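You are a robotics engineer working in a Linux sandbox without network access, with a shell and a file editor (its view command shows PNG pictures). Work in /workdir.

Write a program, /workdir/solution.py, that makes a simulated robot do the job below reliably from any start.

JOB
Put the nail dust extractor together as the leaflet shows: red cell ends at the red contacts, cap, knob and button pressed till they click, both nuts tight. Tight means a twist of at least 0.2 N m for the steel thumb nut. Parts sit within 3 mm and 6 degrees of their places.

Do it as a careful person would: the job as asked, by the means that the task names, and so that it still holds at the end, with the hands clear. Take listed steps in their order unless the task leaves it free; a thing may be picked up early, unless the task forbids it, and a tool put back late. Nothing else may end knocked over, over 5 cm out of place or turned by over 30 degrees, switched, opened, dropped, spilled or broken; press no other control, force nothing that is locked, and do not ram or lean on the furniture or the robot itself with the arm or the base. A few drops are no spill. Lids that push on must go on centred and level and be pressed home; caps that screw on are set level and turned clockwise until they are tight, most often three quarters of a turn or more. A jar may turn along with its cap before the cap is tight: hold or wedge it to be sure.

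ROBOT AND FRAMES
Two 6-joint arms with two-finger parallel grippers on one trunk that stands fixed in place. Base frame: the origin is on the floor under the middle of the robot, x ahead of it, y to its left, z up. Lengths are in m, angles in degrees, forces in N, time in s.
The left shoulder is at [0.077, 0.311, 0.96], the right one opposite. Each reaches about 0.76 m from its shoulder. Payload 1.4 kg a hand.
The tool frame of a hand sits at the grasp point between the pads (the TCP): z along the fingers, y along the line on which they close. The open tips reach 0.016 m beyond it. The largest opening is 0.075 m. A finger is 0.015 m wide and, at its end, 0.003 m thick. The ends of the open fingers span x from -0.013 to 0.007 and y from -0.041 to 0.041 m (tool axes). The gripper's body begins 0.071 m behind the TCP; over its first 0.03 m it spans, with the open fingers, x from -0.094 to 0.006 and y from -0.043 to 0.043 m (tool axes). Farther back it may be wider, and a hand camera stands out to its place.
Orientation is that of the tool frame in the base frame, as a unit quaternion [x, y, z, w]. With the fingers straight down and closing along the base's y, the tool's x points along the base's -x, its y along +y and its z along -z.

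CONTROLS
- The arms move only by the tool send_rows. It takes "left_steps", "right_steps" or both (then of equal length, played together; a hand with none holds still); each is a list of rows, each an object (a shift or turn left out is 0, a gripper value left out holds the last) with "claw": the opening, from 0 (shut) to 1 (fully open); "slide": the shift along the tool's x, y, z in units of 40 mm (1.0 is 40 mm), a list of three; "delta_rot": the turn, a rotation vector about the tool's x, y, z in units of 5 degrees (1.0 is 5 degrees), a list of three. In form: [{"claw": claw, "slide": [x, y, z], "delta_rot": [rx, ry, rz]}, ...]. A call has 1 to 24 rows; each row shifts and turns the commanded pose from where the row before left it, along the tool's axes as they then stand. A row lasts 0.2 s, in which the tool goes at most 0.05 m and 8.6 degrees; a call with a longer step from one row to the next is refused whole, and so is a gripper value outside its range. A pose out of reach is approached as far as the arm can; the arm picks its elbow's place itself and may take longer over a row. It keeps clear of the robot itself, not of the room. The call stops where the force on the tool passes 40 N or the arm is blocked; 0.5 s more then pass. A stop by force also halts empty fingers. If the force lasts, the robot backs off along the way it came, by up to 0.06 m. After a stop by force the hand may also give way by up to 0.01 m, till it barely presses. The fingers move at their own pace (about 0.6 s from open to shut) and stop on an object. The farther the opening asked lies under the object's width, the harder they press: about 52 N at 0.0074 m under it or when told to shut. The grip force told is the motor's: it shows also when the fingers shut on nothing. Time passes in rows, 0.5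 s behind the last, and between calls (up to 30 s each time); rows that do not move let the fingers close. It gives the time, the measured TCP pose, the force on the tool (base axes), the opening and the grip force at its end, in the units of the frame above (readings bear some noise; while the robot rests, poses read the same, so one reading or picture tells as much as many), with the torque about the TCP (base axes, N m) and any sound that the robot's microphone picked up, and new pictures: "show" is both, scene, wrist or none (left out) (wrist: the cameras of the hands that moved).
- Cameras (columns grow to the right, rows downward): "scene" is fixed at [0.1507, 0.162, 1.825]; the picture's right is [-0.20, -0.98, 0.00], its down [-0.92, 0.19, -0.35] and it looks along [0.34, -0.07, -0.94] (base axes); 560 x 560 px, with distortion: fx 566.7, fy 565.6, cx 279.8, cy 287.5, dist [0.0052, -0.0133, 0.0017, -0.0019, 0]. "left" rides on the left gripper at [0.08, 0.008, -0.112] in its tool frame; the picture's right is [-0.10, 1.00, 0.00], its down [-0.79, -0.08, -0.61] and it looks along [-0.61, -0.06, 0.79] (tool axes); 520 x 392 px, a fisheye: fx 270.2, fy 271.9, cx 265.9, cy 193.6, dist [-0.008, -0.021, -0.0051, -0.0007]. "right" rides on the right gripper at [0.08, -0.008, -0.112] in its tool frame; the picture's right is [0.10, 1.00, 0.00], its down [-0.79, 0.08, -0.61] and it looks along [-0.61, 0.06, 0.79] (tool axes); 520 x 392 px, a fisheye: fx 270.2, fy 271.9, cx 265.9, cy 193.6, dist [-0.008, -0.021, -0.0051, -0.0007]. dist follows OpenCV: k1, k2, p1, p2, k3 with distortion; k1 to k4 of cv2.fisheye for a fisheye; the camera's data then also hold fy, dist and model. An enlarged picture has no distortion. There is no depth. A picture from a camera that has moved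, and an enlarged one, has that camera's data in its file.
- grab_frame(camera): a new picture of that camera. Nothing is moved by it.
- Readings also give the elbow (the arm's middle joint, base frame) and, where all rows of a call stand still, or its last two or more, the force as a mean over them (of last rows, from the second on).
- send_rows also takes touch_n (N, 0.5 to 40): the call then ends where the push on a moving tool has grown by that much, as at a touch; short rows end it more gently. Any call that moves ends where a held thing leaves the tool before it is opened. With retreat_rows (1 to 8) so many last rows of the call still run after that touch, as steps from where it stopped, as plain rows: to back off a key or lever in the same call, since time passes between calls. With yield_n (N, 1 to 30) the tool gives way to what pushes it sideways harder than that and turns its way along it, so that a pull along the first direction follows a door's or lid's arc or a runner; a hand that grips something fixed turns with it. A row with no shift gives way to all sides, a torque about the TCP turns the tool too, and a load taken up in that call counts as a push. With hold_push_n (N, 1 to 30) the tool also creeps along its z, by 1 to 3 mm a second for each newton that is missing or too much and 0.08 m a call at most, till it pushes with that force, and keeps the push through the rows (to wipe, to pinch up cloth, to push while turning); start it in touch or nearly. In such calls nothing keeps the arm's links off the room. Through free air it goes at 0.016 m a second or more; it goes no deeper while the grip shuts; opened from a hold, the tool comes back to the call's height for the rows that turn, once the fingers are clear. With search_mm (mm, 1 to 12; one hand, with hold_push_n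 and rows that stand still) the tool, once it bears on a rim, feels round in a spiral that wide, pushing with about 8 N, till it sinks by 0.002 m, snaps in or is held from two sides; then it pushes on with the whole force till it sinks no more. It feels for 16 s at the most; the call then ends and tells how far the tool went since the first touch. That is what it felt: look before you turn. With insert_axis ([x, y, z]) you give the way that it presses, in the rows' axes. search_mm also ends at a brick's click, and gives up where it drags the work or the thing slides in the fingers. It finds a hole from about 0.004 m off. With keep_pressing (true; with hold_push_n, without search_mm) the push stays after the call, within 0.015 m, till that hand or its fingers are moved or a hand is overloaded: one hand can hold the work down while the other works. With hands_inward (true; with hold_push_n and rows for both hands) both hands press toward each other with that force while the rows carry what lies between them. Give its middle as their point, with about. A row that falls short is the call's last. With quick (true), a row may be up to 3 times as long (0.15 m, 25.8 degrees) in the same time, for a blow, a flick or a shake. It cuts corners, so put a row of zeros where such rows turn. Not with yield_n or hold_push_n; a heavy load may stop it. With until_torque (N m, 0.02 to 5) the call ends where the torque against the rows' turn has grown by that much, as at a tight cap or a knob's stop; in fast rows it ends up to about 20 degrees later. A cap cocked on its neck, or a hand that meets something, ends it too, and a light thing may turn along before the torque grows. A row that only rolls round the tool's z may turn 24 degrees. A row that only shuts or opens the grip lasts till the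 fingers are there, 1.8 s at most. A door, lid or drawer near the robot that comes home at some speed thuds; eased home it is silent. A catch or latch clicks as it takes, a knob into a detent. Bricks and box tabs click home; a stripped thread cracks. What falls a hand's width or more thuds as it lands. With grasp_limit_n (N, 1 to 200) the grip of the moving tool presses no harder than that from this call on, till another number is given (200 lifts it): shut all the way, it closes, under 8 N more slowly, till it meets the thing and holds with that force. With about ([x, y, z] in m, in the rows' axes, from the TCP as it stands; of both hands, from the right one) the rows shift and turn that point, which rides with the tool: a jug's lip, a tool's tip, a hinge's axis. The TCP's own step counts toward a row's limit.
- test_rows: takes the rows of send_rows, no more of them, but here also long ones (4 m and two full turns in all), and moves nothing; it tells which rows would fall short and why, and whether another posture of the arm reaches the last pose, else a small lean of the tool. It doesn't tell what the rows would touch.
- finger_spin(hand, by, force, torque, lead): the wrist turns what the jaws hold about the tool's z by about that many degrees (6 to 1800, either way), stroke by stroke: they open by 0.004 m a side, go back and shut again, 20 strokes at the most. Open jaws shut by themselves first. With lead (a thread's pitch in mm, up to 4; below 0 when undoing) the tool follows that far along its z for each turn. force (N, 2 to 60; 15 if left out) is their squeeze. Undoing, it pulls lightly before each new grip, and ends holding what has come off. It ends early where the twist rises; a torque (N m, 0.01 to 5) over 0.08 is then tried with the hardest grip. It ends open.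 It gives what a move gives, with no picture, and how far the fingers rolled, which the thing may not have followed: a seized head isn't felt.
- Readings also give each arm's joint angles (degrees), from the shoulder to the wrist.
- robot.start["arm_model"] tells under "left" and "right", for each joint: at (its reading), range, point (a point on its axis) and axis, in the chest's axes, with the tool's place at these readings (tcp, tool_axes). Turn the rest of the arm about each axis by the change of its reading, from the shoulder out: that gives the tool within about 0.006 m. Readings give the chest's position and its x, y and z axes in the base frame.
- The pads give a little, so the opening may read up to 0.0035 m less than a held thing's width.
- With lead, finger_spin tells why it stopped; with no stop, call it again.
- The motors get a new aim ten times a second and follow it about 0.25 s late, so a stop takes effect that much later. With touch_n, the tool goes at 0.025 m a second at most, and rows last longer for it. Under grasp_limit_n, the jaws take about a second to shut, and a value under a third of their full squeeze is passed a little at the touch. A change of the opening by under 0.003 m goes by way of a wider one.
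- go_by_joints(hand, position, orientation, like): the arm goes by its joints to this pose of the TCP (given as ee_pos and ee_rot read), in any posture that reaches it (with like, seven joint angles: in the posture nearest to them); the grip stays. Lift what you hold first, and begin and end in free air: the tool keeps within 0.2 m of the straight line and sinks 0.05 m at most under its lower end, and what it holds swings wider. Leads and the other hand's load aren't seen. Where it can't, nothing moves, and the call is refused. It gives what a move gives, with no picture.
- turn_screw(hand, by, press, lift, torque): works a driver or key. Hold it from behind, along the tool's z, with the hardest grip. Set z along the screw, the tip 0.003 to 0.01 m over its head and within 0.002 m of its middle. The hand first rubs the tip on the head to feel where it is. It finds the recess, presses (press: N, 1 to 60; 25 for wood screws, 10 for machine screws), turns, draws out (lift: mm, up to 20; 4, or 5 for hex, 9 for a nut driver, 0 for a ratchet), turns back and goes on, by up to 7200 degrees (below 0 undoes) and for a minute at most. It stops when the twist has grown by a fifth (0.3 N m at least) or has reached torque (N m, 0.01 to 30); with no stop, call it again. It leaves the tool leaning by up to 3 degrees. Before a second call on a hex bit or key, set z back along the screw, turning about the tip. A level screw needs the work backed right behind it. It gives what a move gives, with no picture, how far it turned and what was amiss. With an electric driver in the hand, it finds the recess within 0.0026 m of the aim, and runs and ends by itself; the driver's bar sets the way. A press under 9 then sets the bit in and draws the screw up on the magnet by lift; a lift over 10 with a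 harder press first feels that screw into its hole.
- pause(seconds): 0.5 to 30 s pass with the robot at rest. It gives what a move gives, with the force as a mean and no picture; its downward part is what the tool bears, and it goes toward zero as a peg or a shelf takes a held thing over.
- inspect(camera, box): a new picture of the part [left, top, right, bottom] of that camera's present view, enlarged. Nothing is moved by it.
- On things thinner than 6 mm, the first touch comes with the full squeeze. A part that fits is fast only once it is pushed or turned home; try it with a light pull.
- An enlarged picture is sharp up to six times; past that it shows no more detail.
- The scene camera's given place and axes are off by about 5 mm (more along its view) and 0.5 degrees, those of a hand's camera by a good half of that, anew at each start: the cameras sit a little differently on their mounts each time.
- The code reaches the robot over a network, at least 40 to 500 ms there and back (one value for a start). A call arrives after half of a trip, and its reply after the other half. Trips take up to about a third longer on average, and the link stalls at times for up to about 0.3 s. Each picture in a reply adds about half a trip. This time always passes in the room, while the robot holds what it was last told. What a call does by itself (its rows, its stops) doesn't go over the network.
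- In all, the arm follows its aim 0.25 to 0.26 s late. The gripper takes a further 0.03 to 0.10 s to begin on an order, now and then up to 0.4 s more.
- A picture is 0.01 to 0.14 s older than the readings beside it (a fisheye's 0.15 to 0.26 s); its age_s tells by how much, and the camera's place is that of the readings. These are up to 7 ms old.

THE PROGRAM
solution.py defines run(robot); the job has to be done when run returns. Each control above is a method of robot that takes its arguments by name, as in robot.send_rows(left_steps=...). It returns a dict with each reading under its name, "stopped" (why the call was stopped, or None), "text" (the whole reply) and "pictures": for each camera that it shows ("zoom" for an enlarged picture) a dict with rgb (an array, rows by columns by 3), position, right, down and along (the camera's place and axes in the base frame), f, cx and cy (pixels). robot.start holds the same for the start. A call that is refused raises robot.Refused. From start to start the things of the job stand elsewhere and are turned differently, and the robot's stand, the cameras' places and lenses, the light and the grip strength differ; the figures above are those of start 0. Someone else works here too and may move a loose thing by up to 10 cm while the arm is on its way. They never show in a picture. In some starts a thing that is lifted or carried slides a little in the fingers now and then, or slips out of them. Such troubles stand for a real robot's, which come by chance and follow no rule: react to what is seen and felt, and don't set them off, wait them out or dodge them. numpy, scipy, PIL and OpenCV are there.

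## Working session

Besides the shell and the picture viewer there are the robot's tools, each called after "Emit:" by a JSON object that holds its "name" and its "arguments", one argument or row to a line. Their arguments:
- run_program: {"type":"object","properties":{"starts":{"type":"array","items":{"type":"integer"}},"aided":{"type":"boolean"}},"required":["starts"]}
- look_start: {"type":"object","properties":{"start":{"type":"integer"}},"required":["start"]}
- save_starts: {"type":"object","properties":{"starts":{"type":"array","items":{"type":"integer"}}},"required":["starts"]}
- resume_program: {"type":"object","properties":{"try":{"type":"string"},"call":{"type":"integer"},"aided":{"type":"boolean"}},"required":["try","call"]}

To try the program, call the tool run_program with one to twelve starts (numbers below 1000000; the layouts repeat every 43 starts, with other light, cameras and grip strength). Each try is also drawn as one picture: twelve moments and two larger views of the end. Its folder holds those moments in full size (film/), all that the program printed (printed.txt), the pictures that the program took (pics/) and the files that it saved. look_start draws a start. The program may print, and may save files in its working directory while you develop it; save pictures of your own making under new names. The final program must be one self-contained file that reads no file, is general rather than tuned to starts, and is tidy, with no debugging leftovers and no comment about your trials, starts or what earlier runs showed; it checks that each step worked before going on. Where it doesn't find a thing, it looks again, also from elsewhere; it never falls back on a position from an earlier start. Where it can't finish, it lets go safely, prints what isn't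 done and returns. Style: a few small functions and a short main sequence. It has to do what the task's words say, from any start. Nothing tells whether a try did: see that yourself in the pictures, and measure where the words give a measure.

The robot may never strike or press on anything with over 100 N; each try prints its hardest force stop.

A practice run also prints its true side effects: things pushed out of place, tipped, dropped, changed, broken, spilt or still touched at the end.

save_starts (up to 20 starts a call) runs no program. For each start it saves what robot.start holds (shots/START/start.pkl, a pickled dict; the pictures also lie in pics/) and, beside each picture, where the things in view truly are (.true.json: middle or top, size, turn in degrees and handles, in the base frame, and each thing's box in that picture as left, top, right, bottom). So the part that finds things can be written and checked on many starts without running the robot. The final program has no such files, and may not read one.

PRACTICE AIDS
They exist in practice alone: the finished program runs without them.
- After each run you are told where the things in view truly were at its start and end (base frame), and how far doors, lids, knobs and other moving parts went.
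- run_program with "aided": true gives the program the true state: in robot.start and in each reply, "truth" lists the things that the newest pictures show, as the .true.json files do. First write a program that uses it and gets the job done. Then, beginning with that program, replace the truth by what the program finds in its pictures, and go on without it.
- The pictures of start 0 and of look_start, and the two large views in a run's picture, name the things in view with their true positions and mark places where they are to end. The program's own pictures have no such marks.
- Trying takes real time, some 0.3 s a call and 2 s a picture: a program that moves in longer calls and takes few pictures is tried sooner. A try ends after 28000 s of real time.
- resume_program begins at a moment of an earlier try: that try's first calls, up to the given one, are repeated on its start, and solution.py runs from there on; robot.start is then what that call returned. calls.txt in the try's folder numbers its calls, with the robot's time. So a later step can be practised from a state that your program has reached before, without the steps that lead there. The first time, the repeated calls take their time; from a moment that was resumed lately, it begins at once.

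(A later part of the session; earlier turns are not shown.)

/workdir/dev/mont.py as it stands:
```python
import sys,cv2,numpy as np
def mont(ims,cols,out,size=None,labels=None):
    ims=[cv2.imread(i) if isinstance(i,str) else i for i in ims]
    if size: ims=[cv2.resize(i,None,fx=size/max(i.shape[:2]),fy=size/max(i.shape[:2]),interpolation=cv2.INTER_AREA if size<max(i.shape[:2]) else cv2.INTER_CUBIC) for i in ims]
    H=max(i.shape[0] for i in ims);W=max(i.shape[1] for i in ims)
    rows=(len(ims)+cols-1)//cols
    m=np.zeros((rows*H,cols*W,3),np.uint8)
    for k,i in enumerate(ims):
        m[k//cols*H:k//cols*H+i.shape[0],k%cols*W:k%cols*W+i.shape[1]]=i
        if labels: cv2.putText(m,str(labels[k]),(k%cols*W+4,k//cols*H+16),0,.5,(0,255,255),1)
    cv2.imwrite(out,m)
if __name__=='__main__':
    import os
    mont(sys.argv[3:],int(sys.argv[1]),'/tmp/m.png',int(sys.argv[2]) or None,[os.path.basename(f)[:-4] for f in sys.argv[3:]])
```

```bash
cd /workdir; cat src/f_plan.py src/g_move.py
```

```text
# ---------------------------------------------------------------- planning a grasp

PAD = np.array([[x, 0, z] for z in range(17) for x in range(-7 - (16 - z) // 2, 7)]) * MM


@lru_cache(None)
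def hold_pose(kind, grip, tilt):
    """The tool's pose in the part's frame, with the pads' share that bears on the part centred on it."""
    (yaw, shift, _), (low, high) = grip, np.array(kind.band) * MM
    T = hand_pose((0, 0, 0), 0, tilt)
    pad = apply(T, PAD)
    bearing = pad[pad[:, 2] < pad[:, 2].min() + high - low]
    return spot(yaw=yaw) @ frame((shift * MM - bearing[:, 0].mean(), 0, low - pad[:, 2].min())) @ T


def strain(arm, poses):
    """How awkward each pose and the way down to it are for the arm; infinite if out of reach."""
    total = 0
    for height, margin in (0, 4 * DEG), (0.02, 2 * DEG):
        q, spare = arm.joints(raised(poses, height))
        elbow, wrist, lean, roll = np.abs(q.T[2:]) / DEG
        awkward = [np.maximum(48 - elbow, 0) / 9, np.maximum(wrist - 72, 0) / 12, lean / 45, (lean / 50) ** 2, roll / 110]
        total += np.where(spare > margin, np.sum(np.square(awkward), 0), np.inf) / 2
    return total


def crowding(bench, arm, T, opening):
    """Grows as the hand comes near the robot's body; infinite if it meets that, or its camera the table."""
    gap = min(body_gap(forward(arm.side, arm.joints(raised(T, height))[0]), opening) for height in (0, 0.035, 0.07, 0.1))
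    return 3 * max(1 - gap / 0.04, 0) if gap > 10 * MM and bench.height(apply(T, CAMERA.points)) > 6 * MM else np.inf


def clearance(T, opening, obstacles):
    """How near the hand at T comes to any of the obstacles, in mm."""
    hand, gaps = gripper_shape(round(opening)), [1.0]
    for shape, pose in obstacles:
        if norm(pose[:2, 3] - T[:2, 3]) < shape.radius + 0.2:
            gaps += [shape.gap(apply(inv(pose) @ T, hand.points)), hand.gap(apply(inv(T) @ pose, shape.points)),
                     shape.gap(apply(inv(pose) @ T, CAMERA.points)) - 5 * MM]
    return min(gaps) / MM


def out_of_sight(bench, arm, T, pose):
    """Whether the deck or the housing hides a part at some pose from the hand at T."""
    eye, middle = (T @ arm.mount)[:3, 3], pose[None, :3, 3]
    return DECK.hides(eye, middle, 8 * MM)[0] or HOUSING.hides(*(apply(inv(bench.housing), p) for p in (eye, middle)), -8 * MM)[0]


class Holds:
    """The ways in which the hands can hold a part that is at some pose."""

    def __init__(self, bench, part, pose, seated=False):
        self.bench, self.part, self.kind, self.pose, self.seated = bench, part, part.kind, pose, seated
        self.obstacles = bench.obstacles(part)
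        self.bottom = min(bench.height(apply(pose, self.kind.shape.points), -4 * MM), 0) - 0.5 * MM
        self.room = ((16, 3), (10, 2), (5, 0.5)) if seated else ((24, 5), (16, 4), (10, 3), (7, 2))
        self.ways, self.known = {}, {}
        for way in product(bench.arms.values(), self.kind.grips, range(-30, 50, 5)):
            poses = pose @ self.kind.turns @ hold_pose(self.kind, *way[1:])
            costs = strain(way[0], poses) + bench.distrust(poses)
            self.ways[way] = [(costs[i], poses[i]) for i in np.argsort(costs) if costs[i] < np.inf]

    @cached_property
    def least(self):
        """The cost of the handiest way."""
        cost = np.inf
        for way in sorted(self.ways, key=self.floor):
            cost = min(cost, self.best(way)[0]) if self.floor(way) + 0.5 < cost else cost
        return cost

    def floor(self, way):
        return self.ways[way][0][0] if self.ways[way] else np.inf

    def options(self, way):
        """For a way to hold it: the costs, tool poses and openings with which the hand fits in."""
        arm, (_, _, width), _ = way
        for cost, T in self.ways[way]:
            cost += crowding(self.bench, arm, T, min(width + 24, WIDEST))
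            if cost == np.inf:
                continue
            for rank, (extra, gap) in enumerate(self.room):
                opening = min(width + extra, WIDEST)
                if (self.bench.height(apply(T, gripper_shape(round(opening)).points), 4 * MM) > self.bottom
                        and clearance(T, opening, self.obstacles) > gap):
                    yield cost + 0.3 * rank ** 2 + 3 * out_of_sight(self.bench, arm, T, self.pose), T, opening
                    break

    def best(self, way):
        if way not in self.known:
            self.known[way] = min(islice(self.options(way), 3), key=lambda option: option[0], default=(np.inf, None, None))
        return self.known[way]


@dataclass
class Plan:
    cost: float
    arm: Arm = None
    part: Part = None
    width: float = 0
    hold: np.ndarray = None  # the tool's pose on the part
    pick: np.ndarray = None  # the tool's pose in the room, and its opening there
    opening: float = 0
    put: np.ndarray = None
    release: float = 0
    action: str = "rest"
    way: tuple = None  # the arm, the grip and the tilt
    goal: Holds = None
    end: np.ndarray = None  # where a shove should leave the part
    grasp: np.ndarray = None  # the tool's pose on the part before the fingers have turned it straight


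def plan_move(source, goal):
    """The handiest way to hold a part both where it is and where it is to go."""
    def fixed(way):
        return ((way[2] - 5) / 22) ** 2 + 0.3 * min(source.kind.grips.index(way[1]), 3)

    plan = Plan(np.inf)
    for way in sorted(source.ways, key=lambda w: fixed(w) + source.floor(w) + goal.floor(w)):
        if fixed(way) + source.floor(way) + goal.floor(way) >= plan.cost:
            break
        if goal.best(way)[0] < np.inf:
            (a, *pick), (b, *put) = source.best(way), goal.best(way)
            if fixed(way) + a + b < plan.cost:
                plan = Plan(fixed(way) + a + b, way[0], source.part, way[1][2], hold_pose(source.kind, *way[1:]), *pick, *put,
                            "seat" if goal.seated else "rest", way, goal)
    return plan


def room_round(bench, part, T):
    """How far a part at T keeps from the other things and from the table's edge."""
    kind = part.kind
    gaps = [apply(T, kind.shape.points)[:, 0].min() - (bench.mat[0, 3] - 0.21)]
    for shape, pose in bench.obstacles(part):
        if norm(pose[:2, 3] - T[:2, 3]) < shape.radius + kind.shape.radius + 0.03:
            inside = Part(kind, T).overlaps(shape, pose) or pose is not bench.mat and Part(kind, pose).overlaps(kind.shape, T)
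            gaps.append(-1 if inside else min(shape.gap(apply(inv(pose) @ T, kind.shape.points[::4])),
                                              kind.shape.gap(apply(inv(T) @ pose, shape.points[::2]))))
    return min(gaps)


def skew_holds(bench, part):
    """The holds that turn an oblong part a little on the table as the fingers close."""
    kind = part.kind
    pivots = {tuple((turn @ spot(yaw=yaw) @ spot(shift))[:3, 3].round(3)) for turn in kind.turns for yaw, shift, _ in kind.grips}
    for pivot, yaw in product(sorted(pivots) if kind.symmetry < 3 else [], (17, -17)):
        T = part.pose @ frame(pivot) @ spot(yaw=yaw) @ inv(frame(pivot))
        if room_round(bench, part, T) > 2 * MM:
            holds = Holds(bench, part, T)
            holds.obstacles, holds.room = holds.obstacles + [(kind.shape, part.pose)], ((30, 2.5),)
            yield holds


def free_spots(bench, part):
    """Level poses on the table with room for a part, from the middle of the arms' reach outward."""
    kind, taken = part.kind, np.empty((0, 3))
    places = sorted(product(range(240, 600, 20), range(-440, 441, 20)), key=lambda p: np.hypot(p[0] - 380, abs(p[1]) * 0.5 - 60))
    for (x, y), yaw in product(places, range(0, 360 // kind.symmetry, 30)):
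        if np.any(norm((taken - [x, y, yaw]) / [50, 50, 1], axis=1) < 1):
            continue
        T = spot(x, y, MAT_TOP / MM, yaw)
        middle, whole = (bench.level(apply(T, drum(r, 0, 1, n=8)[0])) for r in (25, kind.shape.radius / MM + 12))
        T[2, 3] = middle.min()
        if middle.min() == whole.max() and room_round(bench, part, T) > 12 * MM:
            taken = np.vstack([taken, [x, y, yaw]])
            yield T


def plan_rest(source, goal):
    """A move to a place on the table from which the part can be taken to its goal."""
    best = Plan(np.inf)
    for count, T in enumerate(free_spots(source.bench, source.part) if source.least + goal.least < np.inf else []):
        middle = Holds(source.bench, source.part, T)
        plan = plan_move(source, middle)
        if plan.cost < best.cost:
            plan.cost += plan_move(middle, goal).cost + 2
            best = min(best, plan, key=lambda p: p.cost)
        if best.cost < count / 4 + 5 or count > 250:
            break
    return best


def shoved(part, point, way, distance):
    """The poses through which a part slides when a point of it is pushed along the table."""
    poses, local, drag = [part.pose], apply(inv(part.pose), point), (0.6 * part.kind.shape.radius) ** 2
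    for _ in range(5):
        lever = (apply(poses[-1], local) - poses[-1][:3, 3]) * [1, 1, 0]
        shift = (drag * way + lever * (lever @ way)) / (drag + lever @ lever) * distance / 5
        poses.append(moved(poses[-1], np.r_[shift, np.cross(lever, shift) / drag]))
    return poses


def shove_hand(bench, part, point, way, distance):
    """The handiest plan to push a point of a part with the shut fingers, their tips at the point's height."""
    options, hand, obstacles = [], gripper_shape(0), bench.obstacles(part)
    for arm, yaw, lean in product(bench.arms.values(), range(0, 360, 30), range(-30, 46, 10)):
        R = rot(*unit(np.cross(point - BASE[arm.side], [0, 0, 1])) * lean * DEG) @ hand_pose(point, yaw)[:3, :3]
        T = frame(point - [0, 0, (hand.points @ R[2]).min()], R)
        T[:2, 3] -= R[:2, 2] * 14 * MM
        poses = np.array([frame(way * s) @ T for s in (-0.02, distance)])
        options.append(((strain(arm, poses) + bench.distrust(poses)).sum() + (lean / 25) ** 2, arm, T))
    for cost, arm, T in sorted(options, key=lambda option: option[0])[:40]:
        starts = (frame(-way * back * MM) @ T for back in range(10, 36, 3))
        start = next((S for S in starts if clearance(S, 0, [(part.kind.shape, part.pose)]) > 4), None)
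        if cost < np.inf and start is not None:
            end = frame(way * (distance + 6 * MM)) @ start
            cost += crowding(bench, arm, start, 0) + crowding(bench, arm, end, 0) + norm((start - T)[:3, 3]) / 0.008
            if cost < np.inf and all(clearance(S, 0, obstacles) > 3 for S in (start, (start + end) / 2, end)):
                return Plan(cost, arm, part, 0, inv(part.pose) @ start, start, 0, end, 0, "shove")
    return Plan(np.inf)


def plan_push(bench, part, worth, headings, distance, height, room):
    """Of the pushes along the table that keep so much room round a part, the one that is worth the most."""
    hull, options = part.kind.shape.hull[:, 0] * MM, []
    for heading, share in product(headings, (0, 0.7, -0.7) if part.kind.shape.radius > 0.02 else (0,)):
        R = rot(z=heading * DEG)
        line = np.linspace([-0.13, 0, 0], [0, 0, 0], 131) + [0, share * (hull @ R[:2, 1]).max(), 0]
        entry = next(p for p in line @ R.T if p @ R[:, 0] > -MM or cv2.pointPolygonTest(part.kind.shape.hull, p[:2] / MM, False) >= 0)
        point, way = apply(part.pose, entry), unit(part.pose[:3, :3] @ R[:, 0] * [1, 1, 0])
        point[2] = bench.level(point + np.outer([-0.02, 0, distance], way)).max() + height
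        path = shoved(part, point, way, distance)
        steps = [bench.level(apply(T, np.c_[hull, hull[:, 0] * 0])).max() for T in path]
        if max(steps) == steps[0] and all(room_round(bench, part, T) > room for T in path[1:]):
            options.append((worth(path[-1]), point, way, path[-1]))
    best = Plan(np.inf)
    for cost, point, way, end in sorted(options, key=lambda option: option[0]):
        if cost < best.cost:
            plan = shove_hand(bench, part, point, way, distance)
            plan.cost, plan.end = cost + plan.cost / 3, end
            best = min(best, plan, key=lambda p: p.cost)
    return best


def plan_shove(bench, part):
    """A push that brings a part to where it can be taken, or at least nearer the middle of an arm's reach."""
    def remoteness(T):
        return min(abs(norm((T[:3, 3] - base)[:2]) - 0.38) for base in BASE.values())

    def worth(T):
        return min(Holds(bench, part, T).least, 6 if remoteness(T) < remoteness(part.pose) else np.inf) + 30 * remoteness(T)

    return plan_push(bench, part, worth, range(0, 360, 30), 0.045, 3 * MM, min(room_round(bench, part, part.pose) - MM, 5 * MM))


def plan_shift(bench, step, parts):
    """A small push to the housing, where that keeps a seat or a part out of reach."""
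    def worth(T):
        change = offset(T, bench.home)
        if norm(change[:3]) > 0.04 or norm(change[3:]) > 22 * DEG:
            return np.inf
        trial = copy(bench)
        trial.calibration = copy(bench.calibration)
        trial.calibration.housing = T
        return (8 + Holds(trial, parts[0], raised(T @ step.seat, step.drop * MM), seated=True).least
                + min(Holds(trial, part, part.pose).least for part in parts))

    housing = Part(Kind("housing", bench.shape), bench.housing)
    plan = plan_push(bench, housing, worth, range(0, 360, 90), 0.036, 0.018, 3 * MM)
    return plan if plan.cost < np.inf else plan_push(bench, housing, worth, range(0, 360, 90), 0.036, 0.018, -0.02)


def plan_nudge(bench, part, seat):
    """A push on that side of a filter which has stayed on the rim of its pocket."""
    outward = np.sign((inv(seat) @ bench.housing)[1, 3] * -1)
    sides = [([59, 0], [0, 9]), ([-59, 0], [0, 9]), ([0, 27 * outward], [25, 0])]
    middle, along = (np.array([*v, 0]) * MM for v in max(sides, key=lambda s: apply(part.pose, np.array([*s[0], 0]) * MM)[2]))
    plans = []
    for share in (0, 1, -1):
        point = np.r_[apply(part.pose, middle + share * along)[:2], seat[2, 3] + 12.5 * MM]
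        plans.append(shove_hand(bench, part, point, -seat[:3, :3] @ unit(middle), 10 * MM))
        plans[-1].cost, plans[-1].end, plans[-1].action = plans[-1].cost / 3, seat, "nudge"
    return min(plans, key=lambda p: p.cost)
# ---------------------------------------------------------------- taking parts and putting them down

def close_up(arm, kind, T, blockers):
    view = arm.look(apply(T, np.array([0, 0, kind.shape.height / 2])), kind.shape.radius + 0.012)
    view.blockers += blockers
    return view


def refine(kind, starts, view, cov, slides=(0,), enough=0.55):
    """Fits a part from each of some poses in turn, until the fit is good enough."""
    best = Fit(starts[0], 0.0, cov)
    for T in starts:
        if best.support < enough:
            best = max(best, fit_part(kind, T, view, cov, 2.5, slides), key=lambda f: f.support)
    tag = sys._getframe(1).f_code.co_name; note(tag, kind.name, best.support, offset(best.pose, starts[0]) * U, "shown", share_shown(kind, starts[0], view), "sd", np.sqrt(np.diag(best.cov)) * U); keep(tag + " " + kind.name, view, [(kind.shape, best.pose)], prior=starts[0], cov=cov)  # dbg
    return best


def check_place(bench, arm, part, doubt):
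    """Corrects a part's pose by a close picture, unless little of it shows; False if it isn't there."""
    view = close_up(arm, part.kind, part.pose, [bench.assembly])
    seen = refine(part.kind, [part.pose], view, doubt, part.kind.slides[:3])
    if share_shown(part.kind, part.pose, view) < 0.25:
        return True
    if seen.support > 0.37:
        part.pose = levelled(seen.pose)
    return seen.support > 0.37


def relocate(bench, arm, part, reach):
    """Looks for a part within reach of where it was; False if it isn't there."""
    kind, centre = part.kind, np.r_[part.place[:2], max(part.place[2], MAT_TOP) - 2 * MM]
    view = arm.look(centre + [0, 0, kind.shape.height / 2], kind.shape.radius + reach)
    view.blockers.append(bench.assembly)
    taken = [(p.kind.shape, p.pose) for p in bench.loose if p is not part]
    found = [p for rough in ([(1.0, part.pose, view)], guesses(kind, view, centre, reach + 0.01))
             for p in best_parts(kind, rough, taken, 1, 3)]
    keep("relocate " + kind.name, view, [(kind.shape, p.pose) for p in found], prior=part.pose)  # dbg
    if found:
        best = max(found, key=lambda p: p.score)
        note("relocated", kind.name, best.score, offset(nearest_turn(kind, best.pose, part.pose), part.pose) * U, "z", best.place[2] * 1e3, "tilt", tilt_of(best.pose) / DEG)  # dbg
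        part.pose = levelled(nearest_turn(kind, best.pose, part.pose))
    return bool(found)


def look_round(bench, arm, part):
    """Looks for a part that is not where it was from farther off, and forgets it if it isn't seen."""
    T = viewpoint(arm, part.place, 0.33)
    if T is not None:
        arm.set_grip(0)
        arm.travel(T)
    if not relocate(bench, arm, part, 0.13):
        note("lost", part.kind.name)  # dbg
        bench.loose.remove(part)


def close_in(bench, plan):
    """Brings the open hand over the part; False if that doesn't lie as the plan had it."""
    arm, part, kind = plan.arm, plan.part, plan.part.kind
    planned = part.pose = nearest_turn(kind, part.pose, plan.pick @ inv(plan.hold))
    plan.grasp = inv(planned) @ plan.pick

    def as_planned():
        change = offset(part.pose, planned)
        return norm(change[:3]) < 10 * MM and norm(change[3:]) < 7 * DEG

    over = raised(plan.pick, 0.1)
    if out_of_sight(bench, arm, over, part.pose):
        over = viewpoint(arm, part.place, 0.26, default=over)
    arm.set_grip(plan.opening)
    arm.travel(over, bench.headroom(arm, over))
    found = relocate(bench, arm, part, 0.025)
    if found and as_planned():
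        arm.travel(raised(part.pose @ plan.grasp, max(kind.shape.height, 0.02) + 0.012), bench.headroom(arm, plan.pick))
        found = check_place(bench, arm, part, spread(2.5, 3))
    if not found:
        look_round(bench, arm, part)
    return found and as_planned()


def hover(arm, goal, gap=8 * MM):
    """Goes to where the shoulder alone lowers the tool by about that gap to the goal."""
    q = arm.leaning(goal)
    arm.go(arm.pose_at(q - np.eye(6)[1] * arm.swing(gap, q)), 0.008)


def settle(arm, goal, point):
    """Lowers the hand from just over a goal till a point of it is in its place."""
    extra = 0
    for within in np.array([1.1, 1.2, 1.3, 1.5, 1.8, 2.2, 2.6, 3]) * MM:
        angle, shoulder = arm.mend(goal, point, within), arm.q[1]
        if angle < -1.3 * arm.swing(within):
            arm.sink(angle - arm.swing(5 * MM))
        elif angle > arm.swing(within):
            arm.sink(max(angle + extra, 0.05 * DEG))
            extra += 0.7 * (shoulder + angle - arm.q[1])
            if extra > DEG:
                break
        else:
            note("settled", offset(arm.pose, goal) * U)  # dbg
            return
    raise Trouble("the hand does not get to its place")


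def shove(plan):
    arm, start = plan.arm, plan.part.pose @ plan.hold
    arm.set_grip(0)
    hover(arm, start)
    settle(arm, start, np.array([0, 0, 0.014]))
    plan.part.pose = plan.end
    arm.go(start @ inv(plan.pick) @ plan.put, 0.005)
    arm.go(frame(unit((plan.pick - plan.put)[:3, 3]) * 0.008 + [0, 0, 0.035]) @ arm.pose, 0.008)


def study_hold(bench, plan):
    """Finds how the part sits in the fingers, where it may have slid or swung."""
    arm = plan.arm
    kind, T, axis = plan.part.kind, arm.pose @ arm.held, arm.pose[:3, 1]
    if arm.opening < plan.width / 2:
        raise Trouble(f"the {kind.name} has slipped out of the fingers")
    starts = [moved(T, np.r_[0, 0, -slide * MM, axis * swing * DEG]) for slide, swing in product((0, 5), (0, 10, -10))]
    view = close_up(arm, kind, T, [bench.assembly] if kind is not FILTER else [])
    if share_shown(kind, T, view) < 0.2:
        return
    seen = refine(kind, starts, view, spread(2, 3), kind.slides[:3])
    held = inv(arm.pose) @ frame(0.005 * (seen.pose[:3, 3] - view.eye)) @ seen.pose  # blur makes it look nearer
    if seen.support < 0.35 or tilt_of(plan.hold @ held) > 16 * DEG:
        raise Trouble(f"the {kind.name} does not sit well in the fingers")
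    arm.held = held


def pick_up(bench, plan):
    arm, part, kind = plan.arm, plan.part, plan.part.kind
    middle = np.array([0, 0, np.mean(kind.band) * MM])
    arm.set_grip(plan.opening)
    hover(arm, part.pose @ plan.grasp)
    if not check_place(bench, arm, part, spread([2, 2, 1.5], 2)):
        raise Trouble(f"the {kind.name} is not between the fingers")
    settle(arm, part.pose @ plan.grasp, apply(inv(plan.hold), middle))
    held = inv(arm.pose) @ part.pose @ plan.grasp @ inv(plan.hold)
    arm.set_grip(0)
    note("closed", arm.opening, plan.width)  # dbg
    if abs(arm.opening + 1.2 - plan.width) > 3:
        raise Trouble(f"the fingers have missed the {kind.name}")
    held[1, 3] -= apply(held, middle)[1]
    arm.held = held
    bench.loose.remove(part)
    arm.go(raised(arm.pose, 0.03), 0.008)
    study_hold(bench, plan)


def let_go(bench, plan, opening):
    """Leaves the part where it is and lifts the fingers clear."""
    arm = plan.arm
    plan.part.pose, arm.held = levelled(arm.pose @ arm.held), None
    bench.loose.append(plan.part)
    arm.set_grip(opening)
    arm.withdraw(0.05)


def put_down(bench, plan, place, opening):
    """Sets the part in the hand on the table."""
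    arm = plan.arm
    arm.travel(raised(place, 0.025) @ inv(arm.held), bench.headroom(arm, place))
    with suppress(Trouble):
        study_hold(bench, plan)
    hover(arm, place @ inv(arm.held))
    for _ in range(4):
        height = arm.pose[2, 3]
        arm.sink(arm.swing(max((arm.pose @ arm.held)[2, 3] - place[2, 3], 0) + 3 * MM))
        if height - arm.pose[2, 3] < 1.5 * MM:
            break
    note("put down", offset(arm.pose @ arm.held, place) * U)  # dbg
    let_go(bench, plan, opening)
```

```bash
cd /workdir; cat src/h_fit.py src/i_nut.py src/z_main.py; cat dev/L.sh; ls dev runs
```

```text
# ---------------------------------------------------------------- fitting parts

PECKS = [(0, 0), (0, 0), (1.3, 0), (-1.3, 0), (2.5, 0), (0.5, 1.2), (0.5, -1.2), (-2.5, 0)]  # mm along and across the sight
THREAD = 5.5 * MM  # how far over its seat a nut stands when it has just taken
LEDGE = 78.7 * MM  # just over the frame's middle bar


def wide_view(bench, arm, blockers=()):
    view = arm.look(apply(bench.housing, np.array([0, 0, 0.04])), 0.13)
    view.blockers += blockers
    return view


def study_housing(bench, arm, blockers=()):
    """The housing's pose as this hand finds it here, even if it has been moved."""
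    view = wide_view(bench, arm, blockers)
    housing = sight_housing(bench, arm, view)
    if housing is None:
        bench.calibration.loosen(40, 8)
        housing = sight_housing(bench, arm, view)
    if housing is None:
        raise Trouble("the housing is not seen")
    return housing


def shift_housing(bench, plan):
    arm = plan.arm
    arm.travel(raised(plan.pick, 0.1))
    plan.part.pose = study_housing(bench, arm)
    try:
        shove(plan)
    finally:
        bench.calibration.housing = plan.part.pose
        bench.calibration.loosen(15, 8)
    arm.travel(viewpoint(arm, plan.end[:3, 3], 0.3, default=raised(arm.pose, 0.08)))
    study_housing(bench, arm)


def study_seat(bench, arm, step, housing):
    """Finds the seat in a picture of the whole housing and a close one."""
    wide = wide_view(bench, arm, [(step.kind.shape, arm.pose @ arm.held)])
    close = arm.look(raised(housing @ step.seat, step.entry * MM / 2)[:3, 3], step.kind.shape.radius + 0.025)
    close.blockers = wide.blockers
    seen = fit(bench.shape, housing, [wide, close], spread(2, 0.3), (7, 3.5, 2, 1.3))
    note("seat", seen.support, offset(seen.pose @ step.seat, housing @ step.seat) * U); keep("seat wide", wide, [(bench.shape, seen.pose)]); first = seen.pose  # dbg
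    if step.guide:
        seen = fit(step.guide, seen.pose, [close], spread([0.45, 0.45, 0.05], [0.02, 0.02, 0.3]), (5, 2.5, 1.5))
        note("guide", seen.support, offset(seen.pose @ step.seat, first @ step.seat) * U)  # dbg
    keep("seat", close, [(step.guide or bench.shape, seen.pose), (step.kind.shape, arm.pose @ arm.held)])  # dbg
    return nearest_turn(step.kind, seen.pose @ step.seat, arm.pose @ arm.held)


def line_up(bench, arm, step, housing, peck):
    """Brings the part to just over its seat; gives that and the shoulder's turn down to the entry."""
    seat = nearest_turn(step.kind, housing @ step.seat, arm.pose @ arm.held)
    sight = unit((seat - arm.pose @ arm.mount)[:3, 3] * [1, 1, 0])
    shift = frame((peck[0] * sight + peck[1] * np.cross([0, 0, 1], sight) + [0, 0, step.entry]) * MM)
    hover(arm, shift @ seat @ inv(arm.held))
    for _ in range(3):
        seat, before = study_seat(bench, arm, step, housing), arm.q
        angle = arm.mend(shift @ seat @ inv(arm.held), arm.held[:3, 3], 0.5 * MM)
        if arm.q is before:
            break
    return seat, angle


def height_over(arm, seat):
    """How many mm the part in the hand stands over its seat."""
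    note("   at", offset(arm.pose @ arm.held, seat) * U)  # dbg
    return (arm.pose @ arm.held - seat)[2, 3] / MM


def enter(arm, step, seat, angle):
    """Lowers the part by that turn of the shoulder and on into what guides it; False if it bears on that."""
    arm.sink(angle + arm.swing(4 * MM))
    for force in 6, 12:
        if height_over(arm, seat) > step.entry - 3:
            arm.push(arm.held[:3, 3], force)
    return height_over(arm, seat) < step.entry - 3


def press_in(bench, plan, step, seat, angle):
    """Lowers the part into its seat and presses it home; False if it doesn't go in."""
    arm, point = plan.arm, plan.arm.held[:3, 3]
    if not enter(arm, step, seat, angle):
        return False
    arm.play(arm.lead(arm.line(arm.pose, seat @ inv(arm.held), 0.004)))
    arm.rest()
    for force in (10, 18, 28) if step.clicks else (6, 11):
        arm.push(point, force)
        if arm.clicks > 0 if step.clicks else height_over(arm, seat) < 2.5:
            step.clicks and height_over(arm, seat)  # dbg
            return True
    return False


def hold_over(bench, plan, step, seat, angle):
    """Lowers a filter as far as the fingers fit, to be dropped into its pocket from there."""
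    arm = plan.arm
    tips = apply(step.seat @ inv(arm.held), gripper_shape(round(plan.width)).points)[:, 2].min()
    arm.sink(angle - arm.swing(LEDGE - tips - step.entry * MM))
    settle(arm, raised(seat, LEDGE - tips) @ inv(arm.held), arm.held[:3, 3])
    height_over(arm, seat)  # dbg
    return True


def start_thread(bench, plan, step, seat, angle):
    """Lowers a nut over the tip of its stud and turns it under a light push; False if it doesn't take."""
    arm = plan.arm
    if enter(arm, step, seat, angle):
        arm.push(arm.held[:3, 3], 5)
    height_over(arm, seat)  # dbg
    twist(arm, arm.held[:3, 3], plan.goal.runs(plan.way)[0].span, 0.25)
    study_hold(bench, plan)
    return height_over(arm, seat) < step.entry - 4 and norm((arm.pose @ arm.held - seat)[:2, 3]) < 4 * MM


def insert(bench, plan, step):
    """Takes the part in the hand to its seat, trying round about it till it goes in."""
    arm, kind, seat = plan.arm, step.kind, raised(plan.put @ inv(plan.hold), -step.drop * MM)
    finish, arm.clicks = {FILTER: hold_over, NUT: start_thread}.get(kind, press_in), 0
    arm.travel(raised(seat, (step.entry + 25) * MM) @ inv(arm.held), bench.headroom(arm, seat @ inv(arm.held)))
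    for peck in PECKS:
        study_hold(bench, plan)
        housing = study_housing(bench, arm, [(kind.shape, arm.pose @ arm.held)])
        seat, angle = line_up(bench, arm, step, housing, peck)
        if finish(bench, plan, step, seat, angle):
            return
        keep("missed", arm.look(apply(arm.pose, arm.held[:3, 3]), kind.shape.radius + 0.02), [(kind.shape, arm.pose @ arm.held), (bench.shape, housing)])  # dbg
        arm.go(raised(arm.pose, (step.entry + 14 - height_over(arm, seat)) * MM), 0.008)
    raise Trouble(f"the {kind.name} does not go in")


def check_seat(bench, arm, part, step):
    """Looks at a part that has been left at its seat, and notes it as fitted unless it lies high or askew."""
    kind = step.kind
    arm.set_grip(WIDEST)
    housing = study_housing(bench, arm, [(kind.shape, part.pose)])
    seat = raised(nearest_turn(kind, housing @ step.seat, part.pose), THREAD if kind is NUT else 0)
    view = close_up(arm, kind, seat, [(bench.shape, housing)])
    turns = [seat @ spot(yaw=yaw) for yaw in ((0, 13, 26, 39) if kind is FAN else (0,))]
    firm = spread([1, 1, 1.5 if kind is NUT else 0.15], [0.08, 0.08, 5 if kind is FAN else 1])
    seated = refine(kind, turns, view, firm, enough=1)
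    free = refine(kind, [raised(seated.pose, height * MM) for height in (0, 4, 8)], view, spread([1.5, 1.5, 3], 4), enough=1)
    astray = norm(apply(free.pose, kind.shape.points) - apply(seated.pose, kind.shape.points), axis=1).max()
    note("rise", astray / MM, seated.support, free.support)  # dbg
    if seated.support < 0.33 or (astray > 3 * MM and seated.support < 0.78 * free.support):
        part.pose = free.pose
    else:
        bench.loose.remove(part)
        yaw = yaw_of(inv(housing @ step.seat) @ seated.pose) / DEG if kind is FAN else 0
        bench.set_placed({**bench.placed, step: step.seat @ spot(yaw=yaw)})
# ---------------------------------------------------------------- the nuts

Run = namedtuple("Run", "cost start opening span")


class Strokes(Holds):
    """The holds on a nut from which the hand can turn it clockwise."""

    def runs(self, way):
        """The options for a way to hold it, with the degrees through which the hand can turn from there; the best first."""
        options, hold, runs = list(self.options(way)), hold_pose(self.kind, *way[1:]), []
        limit = min([cost for cost, _, _ in options], default=0) + 2.5
        turns = {round(yaw_of(inv(self.pose) @ option[1] @ inv(hold)) / DEG / 15) % ROUND: option
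                 for option in options if option[0] < limit}
        for turn, (cost, T, opening) in turns.items():
            span = 15 * next(k for k in range(ROUND) if k == 12 or (turn - k - 1) % ROUND not in turns)
            runs += [Run(cost + 120 / span, T, opening, span)] if span else []
        return sorted(runs, key=lambda run: run.cost)

    def best(self, way):
        if way not in self.known:
            self.known[way] = (self.runs(way) + [(np.inf, None, None)])[0][:3]
        return self.known[way]

    def longest(self):
        """The arm and the run that serve best for many strokes."""
        runs = [(run.span - 20 * run.cost - abs(way[2]) / 3, way[0], run)
                for way in sorted(self.ways, key=self.floor)[:20] for run in self.runs(way)]
        if not runs:
            raise Trouble("a nut is out of reach")
        return max(runs, key=lambda run: run[0])[1:]


def arc(arm, start, centre, angle, pace=7):
    """Joint angles that turn the tool clockwise about an upright axis, by pace degrees a row, while it can follow."""
    poses = [frame(centre) @ spot(yaw=-yaw) @ frame(-centre) @ start for yaw in between(0, angle, int(abs(angle) / pace) + 1)]
    return [q for q, _ in takewhile(lambda joints: joints[1] > 2 * DEG, map(arm.joints, poses))]


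def twist(arm, point, angle, torque, pace=7):
    """Turns the nut at a point of the tool, pushing it lightly down; True if it resists with that torque."""
    path = arc(arm, arm.pose, apply(arm.pose, point), angle, pace)
    aims = [aim - 3.5 * arm.rates(q, point)[2] / STIFFNESS for aim, q in zip(arm.lead(path), path)]
    before, moment = arm.pose @ frame(point), arm.reading[arm.side + "_moment"]  # dbg
    with suppress(Trouble):
        arm.play(aims + aims[-1:], until_torque=torque)
    resists = "torque" in (arm.halted or "")
    note("  twist", angle, len(path), resists, offset(arm.pose @ frame(point), before) * U, "M", moment, arm.reading[arm.side + "_moment"], "F", arm.reading[arm.side + "_contact_force"], arm.opening)  # dbg
    arm.rest()
    return resists


def stroke(bench, arm, step, hold, span, firm):
    """Swings the open hand back, takes the nut afresh and turns it; True if it resists."""
    seat = bench.housing @ step.seat
    back = (yaw_of(seat @ hold @ inv(arm.pose)) / DEG + 60) % 360 - 60
    arm.follow(arc(arm, seat @ hold, seat[:3, 3], back)[::-1] + [arm.leaning(seat @ hold)] * 2)
    sight_housing(bench, arm, wide_view(bench, arm))
    note("stroke", firm, "hand", offset(arm.pose, bench.housing @ step.seat @ hold) * U)  # dbg
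    if norm((bench.housing @ step.seat @ hold - arm.pose)[:3, 3]) > 5 * MM:
        settle(arm, bench.housing @ step.seat @ hold, inv(hold)[:3, 3])
    arm.set_grip(0, grasp_limit_n=40 if firm else 20)
    if abs(arm.opening - 24.5) > 3:
        raise Trouble("the fingers have missed the nut")
    point = (inv(arm.pose) @ bench.housing @ step.seat)[:3, 3] * [1, 0, 1]
    return twist(arm, point, 20, 0.28, 1.2) if firm else twist(arm, point, span, 0.15)


def tighten(bench, step):
    """Turns a nut in light strokes till it resists; True once it also withstands a slow, firm one."""
    note("===== tighten")  # dbg
    strokes = Strokes(bench, Part(NUT, step.seat), bench.housing @ step.seat, seated=True)
    arm, run = strokes.longest()
    note("plan strokes", arm.side, run.cost, run.span, "tilt", 180 - tilt_of(run.start) / DEG)  # dbg
    hold, firm, misses = inv(strokes.pose) @ raised(run.start, -1.5 * MM), False, 0
    bench.make_room(arm)
    arm.set_grip(48)
    for count in range(3200 // run.span + 10):
        try:
            if misses or not count:
                arm.travel(raised(bench.housing @ step.seat, 0.04) @ hold)
                arm.go(raised(study_housing(bench, arm) @ step.seat, 0.01) @ hold, 0.008)
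            resists, misses = stroke(bench, arm, step, hold, run.span, firm), 0
        except Trouble as trouble:
            note("TROUBLE", trouble)  # dbg
            resists, misses = False, misses + 1
        arm.set_grip(48, grasp_limit_n=200)
        if resists or misses:
            arm.withdraw(0.05 if firm or misses else 0.015)
        if resists and firm or misses == 3:
            return resists
        firm = resists
    arm.withdraw(0.05)
    return False
# ---------------------------------------------------------------- the job

def next_move(bench, step):
    """The handiest move that takes a part to the step's seat, or to where it can be taken there from."""
    parts, seat = [part for part in bench.loose if part.kind is step.kind], bench.housing @ step.seat
    parts = [part for part in parts if part.overlaps(*bench.assembly)] or parts
    if not parts:
        return Plan(np.inf)
    if step.drop and norm(parts[0].place - seat[:3, 3]) < 0.015 and len(bench.mishaps) % 4 < 3:
        plan = plan_nudge(bench, parts[0], nearest_turn(step.kind, seat, parts[0].pose))
        if plan.cost < np.inf:
            return plan
    goal = (Strokes if step.kind is NUT else Holds)(bench, parts[0], raised(seat, step.drop * MM), seated=True)
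    sources = [Holds(bench, part, part.pose) for part in parts]
    plan = min((plan_move(source, goal) for source in sources), key=lambda p: p.cost)
    if plan.cost > 6:
        plan = min([plan] + [plan_rest(source, goal) for source in sources], key=lambda p: p.cost)
    if plan.cost > 12 and goal.least < np.inf:
        sources = [source for part in parts for source in skew_holds(bench, part)]
        plan = min([plan] + [plan_move(source, goal) for source in sources], key=lambda p: p.cost)
        if plan.cost > 12:
            plan = min([plan] + [plan_rest(source, goal) for source in sources], key=lambda p: p.cost)
    if plan.cost > 16 and goal.least < np.inf:
        plan = min([plan] + [plan_shove(bench, part) for part in parts], key=lambda p: p.cost)
    return plan if plan.cost < 25 else min(plan, plan_shift(bench, step, parts), key=lambda p: p.cost)


def carry_out(bench, plan, step):
    note("plan", step.kind.name, plan.arm.side, plan.action, "cost", plan.cost, "tilt", 180 - tilt_of(plan.hold) / DEG, plan.width, plan.opening, plan.release, (plan.arm.joints(plan.pick)[0] / DEG).round(), (plan.arm.joints(plan.put)[0] / DEG).round())  # dbg
    bench.make_room(plan.arm)
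    if plan.part.kind not in KINDS:
        return shift_housing(bench, plan)
    if not close_in(bench, plan):
        return
    if plan.action in ("shove", "nudge"):
        shove(plan)
    elif plan.action == "rest":
        pick_up(bench, plan)
        put_down(bench, plan, plan.put @ inv(plan.hold), plan.release)
    else:
        pick_up(bench, plan)
        insert(bench, plan, step)
        let_go(bench, plan, plan.release)
    if plan.action in ("seat", "nudge"):
        bench.mishaps.append(plan.put)
        check_seat(bench, plan.arm, plan.part, step)


def recover(bench, plan):
    """After a mishap the part goes back to where it lay, if it is still in the hand."""
    arm = plan.arm
    bench.mishaps.append(min(plan.pick, plan.put, key=lambda T: norm((T - arm.pose)[:3, 3])))
    for _ in range(3):
        with suppress(Trouble):
            arm.send([{}] * 2)
            if arm.held is not None and arm.opening > plan.width / 2:
                arm.withdraw(0.03)
                return put_down(bench, plan, plan.part.pose, plan.opening)
            if arm.held is not None and norm((plan.pick - arm.pose)[:2, 3]) < 0.03:
                bench.loose.append(plan.part)
            arm.held = None
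            arm.set_grip(max(plan.opening, arm.opening))
            return arm.withdraw(0.05)
    raise Trouble(f"the {arm.side} arm is stuck")


def fit_step(bench, step):
    """Finds, moves and checks a part till it sits in the step's seat."""
    note("=====", step.kind.name); checkpoint(bench, step)  # dbg
    bench.mishaps, surveys = [], bench.surveys
    for _ in range(20):
        plan = next_move(bench, step)
        if plan.cost == np.inf and bench.surveys > surveys + 2:
            raise Trouble(f"no {step.kind.name} is found within reach")
        try:
            take_stock(bench) if plan.cost == np.inf else carry_out(bench, plan, step)
        except Trouble as trouble:
            note("TROUBLE", trouble)  # dbg
            if plan.arm is None:
                raise
            recover(bench, plan)
        if step in bench.placed and (step.kind is not NUT or tighten(bench, step)):
            return
        if step in bench.placed:
            bench.loose.append(Part(NUT, raised(bench.housing @ step.seat, THREAD)))
            bench.set_placed({other: T for other, T in bench.placed.items() if other is not step})
    raise Trouble(f"the {step.kind.name} could not be fitted")


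def run(robot):
    LOG["robot"] = robot  # dbg
    try:  # dbg
        bench = resumed(robot)  # dbg
        if bench is None:  # dbg
            bench = Bench(robot)
            set_up(bench)
        for step in STEPS:
            if wanted(step):
                try:
                    if step not in bench.placed: fit_step(bench, step)  # dbg
                except Trouble as t: note("GIVEN UP", t); break  # dbg
        bench.make_room(None)
        note("DONE")  # dbg
    except SystemExit: pass  # dbg
    except Exception: import traceback; note(traceback.format_exc()[-1500:]); print("EXC")  # dbg
L () 
{ 
    grep -E "^[0-9]+\|" runs/$1/log.txt | awk -F'|' -v a=$2 -v b=$3 '$1>=a && $1<=b' | grep -vE "kept|follow|stock|mend|checkpoint|${4:-zzz}" | sed -E 's/^([0-9]+)\|[0-9]+ +/\1 /; s/ +/ /g; s/\[ /[/g; s/ sd \[.*//' | cut -c1-${W:-110}
}
dev:
L.sh
__pycache__
at.py
ba.py
ba1.py
ba2.py
bg.py
bias.py
body.py
ck.py
cl.py
cs.py
d.py
dbg.py
dr.py
en.py
ev.py
exp_drift.py
f1.py
f2.py
f3.py
f4.py
g.py
k.py
kin0.py
la.py
la2.py
lay.py
lg.sh
m1.py
m2.py
m3.py
m4.py
m5.py
m5b.py
m6.py
m6b.py
m6c.py
m7.py
mkexp.sh
mock.py
mont.py
ms.py
p1.py
pf.py
q1.py
q2.py
q3.py
q4.py
q5.py
show.py
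sm.sh
st.py
st2.py
sup.py
t1.py
t2.py
tq.py
tr.py
v.py
x1.py
z_main_keep.py
zb.py

runs:
002_start0
003_start0
004_start0
004_start1
004_start2
004_start3
005_start16
005_start17
006_start12
006_start18
006_start19
007_start16
007_start4
008_start0
008_start12
009_start0
009_start10
009_start14
010_start0
010_start10
010_start12
010_start16
010_start17
010_start2
010_start4
010_start5
011_start12
011_start5
012_start10
012_start16
013_start7
014_start13
014_start19
014_start9
015_start0
015_start1
015_start10
015_start11
015_start18
015_start3
015_start6
015_start7
015_start8
015_start9
016_start0
016_start1
016_start10
016_start11
016_start3
016_start7
016_start8
016_start9
017_start0
017_start1
017_start10
017_start11
017_start12
017_start13
017_start3
017_start4
017_start6
017_start7
017_start8
017_start9
018_start0
018_start1
018_start10
018_start11
018_start2
018_start3
018_start4
018_start5
018_start6
018_start7
018_start8
018_start9
019_start12
019_start13
019_start14
019_start15
019_start16
019_start17
020_start0
020_start1
020_start2
021_start0
021_start10
021_start12
021_start14
021_start15
021_start16
021_start17
021_start18
021_start19
021_start2
021_start4
021_start5
```

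```bash
cd /workdir; . dev/L.sh; echo "--10"; W=170 L 021_start10 295 330 TRUTH | head -30; echo "--2"; W=170 L 021_start2 265 296 TRUTH | head -40; cat dev/at.py dev/d.py
```

```text
--10
295 TEXT heard: snap
295 push 6 [0.23 0.36 -8. 0.11 -0. 0.02] [0.5, -0.5, 5.4]
296 at [-1.26 -0.46 0.01 0.21 -0.07 -0.14]
296 at [-1.26 -0.46 0.01 0.21 -0.07 -0.14]
299 push 10 [-0.56 0.44 -1.87 0.17 -0.01 -0.11] [2.1, -3.3, 13.0]
300 at [-0. 0.42 -0.22 0.04 0.17 -0.01]
305 housing left 0.63 [0.04 -1.63 0.35 -0.11 -0.05 -0.03]
306 check_seat knob 0.55 [0.27 -0.88 0.31 0. -0. 0. ] shown 1.00
306 check_seat knob 0.65 [-0.67 1.15 2.62 -0.27 0.25 -0. ] shown 1.00
306 rise 3.02 0.55 0.65
306 ===== button
306 plan button left seat cost 5.03 tilt 5.00 17 41 33 [-44. 23. 134. 29. -4. 41.] [-44. 34. 105. 45. -0. -4.]
313 relocated button 0.72 [-3.38 -4.47 -3.94 -1.98 -0.5 0.07] z 741.53 tilt 1.91
313 plan button left seat cost 5.46 tilt 5.00 17 41 33 [-46. 21. 137. 24. -4. 43.] [-44. 34. 105. 45. -0. -4.]
319 relocated button 0.73 [0.09 0.25 -0.72 -0.73 -0.38 -0. ] z 740.80 tilt 0.82
319 plan button left seat cost 5.51 tilt 5.00 17 41 33 [-46. 22. 137. 24. -4. 43.] [-44. 34. 105. 45. -0. -4.]
325 relocated button 0.73 [0.21 0.04 -0.37 0. -0.31 0. ] z 740.43 tilt 0.31
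325 plan button left seat cost 5.52 tilt 10.00 17 41 33 [-44. 25. 134. 28. -7. 40.] [-44. 39. 99. 52. 0. -4.]
--2
266 housing right 0.56 [-1.86 2.6 -0.71 0.14 0.26 0.16]
267 check_seat cell 0.66 [-1.57 1.32 0.15 0.04 -0. 0.01] shown 0.95
267 check_seat cell 0.74 [-0.13 -1.79 3.74 0.4 -0.01 -0.01] shown 0.93
267 rise 4.34 0.66 0.74
267 ===== cell
267 plan cell left seat cost 5.95 tilt 30.00 14 38 19 [-64. 46. 95. 19. -27. -45.] [-30. 26. 119. 21. -28. -56.]
273 relocated cell 0.64 [-10.39 4.24 4.19 3.04 -1.63 -1.73] z 744.68 tilt 0.79
273 plan cell left rest cost 11.13 tilt 0.00 49 73 73 [-67. 66. 53. 64. -3. 41.] [-56. 71. 43. 69. -3. -92.]
280 relocated cell 0.61 [2.05 0.15 0.05 1.25 -0.65 0.71] z 744.73 tilt 1.41
280 plan cell left rest cost 11.12 tilt 0.00 49 73 73 [-67. 66. 53. 64. -3. 42.] [-56. 71. 43. 69. -3. -92.]
286 relocated cell 0.59 [-0.15 -0.05 -0.42 1.44 -0.74 -0.41] z 744.31 tilt 1.62
286 plan cell left rest cost 11.15 tilt 0.00 49 73 73 [-67. 66. 52. 64. -3. 41.] [-56. 71. 43. 69. -3. -92.]
292 relocated cell 0.58 [1.23 0.36 0.71 1.07 -0.55 0.33] z 745.02 tilt 1.20
292 plan cell left rest cost 11.10 tilt 0.00 49 73 73 [-67. 66. 52. 64. -3. 41.] [-56. 71. 43. 69. -3. -92.]
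from d import *
import re
# at.py cols size run:callfrom-callto[:regex] ...
ims=[]
for a in sys.argv[3:]:
    run,rng,*pat=a.split(':'); lo,hi=map(int,(rng.split('-')*2)[:2])
    for l in open(f'/workdir/runs/{run}/log.txt'):
        m=re.match(r'(\d+)\|\d+ +kept (\S+)',l)
        if m and lo<=int(m[1])<=hi and re.search(pat[0] if pat else '.',m[2]):
            k=kept(f'/workdir/runs/{run}/{m[2]}'); ims.append(draw(k['view'],k['items'],1,run[9:]+' #'+m[1]+' '+m[2][10:]))
print(len(ims)); mont(ims[:24],int(sys.argv[1]),'/tmp/m.png',int(sys.argv[2]) or None)
import sys,pickle,time,json,glob; sys.path.insert(0,'/workdir'); sys.path.insert(0,'/workdir/dev')
from solution import *
from mont import mont
np.set_printoptions(precision=2,suppress=True,linewidth=200)
U=np.array([1e3]*3+[1/DEG]*3)
def draw(view,items,scale=1,text=None):
    im=cv2.resize(view.rgb[:,:,::-1].copy(),None,fx=scale,fy=scale,interpolation=cv2.INTER_CUBIC)
    im=(255*(im/255.)**.75).astype(np.uint8)
    for k,(sh,T) in enumerate(items):
        for p in (view.project(view.edges(sh,T,5000)[0])+.5)*scale-.5: cv2.circle(im,tuple((p*16).astype(int)),12,[(255,0,255),(0,255,255),(255,255,0)][k%3],-1,cv2.LINE_AA,4)
    if text: cv2.putText(im,text,(4,16),0,.55,(0,0,0),3); cv2.putText(im,text,(4,16),0,.55,(0,255,255),1)
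    return im
def load(run,name='data'): return pickle.load(open(f'/workdir/runs/{run}/{name}.pkl','rb'))
import solution as _S
_C={}
def _sol(x):
    k=(len(x),float(x[-1].sum()))
    if k not in _C: _C[k]=Shape(x); _C[k].tag='assembly'
    return _C[k]
def shape_of(tag):
    if tag is None: return None
    if isinstance(tag,tuple): return gripper_shape(tag[1]) if tag[0]=='gripper' else STEPS[tag[1]].guide if tag[0]=='guide' else _sol(tag[1])
    if tag in('mat','deck'): return MAT if tag=='mat' else DECK
    return {'housing':HOUSING,'fingers':OPEN_FINGERS}.get(tag) or [k for k in _S.KINDS if k.name==tag][0].shape
def kept(path):
    path=path[:-4] if path[-4]=='.' else path
    d=pickle.load(open(path+'.pkl','rb')); pic=dict(rgb=cv2.imread(path+'.png')[:,:,::-1].copy(),f=d['f'],cx=d['c'][0],cy=d['c'][1])
    d['view']=View(pic,d['pose'],[(shape_of(t),T) for t,T in d['blockers']]); d['items']=[(shape_of(t),T) for t,T in d['items']]; d['name']=path.split('/')[-3][4:]+' '+path.split('/')[-1]
    return d
def views(run,pat='*'): return [kept(f) for f in sorted(glob.glob(f'/workdir/runs/{run}/views/{pat}.pkl'))]
def traces(run):
    f=open(f'/workdir/runs/{run}/trace.pkl','rb'); out=[]
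    while True:
        try: out.append(pickle.load(f))
        except EOFError: return out
```

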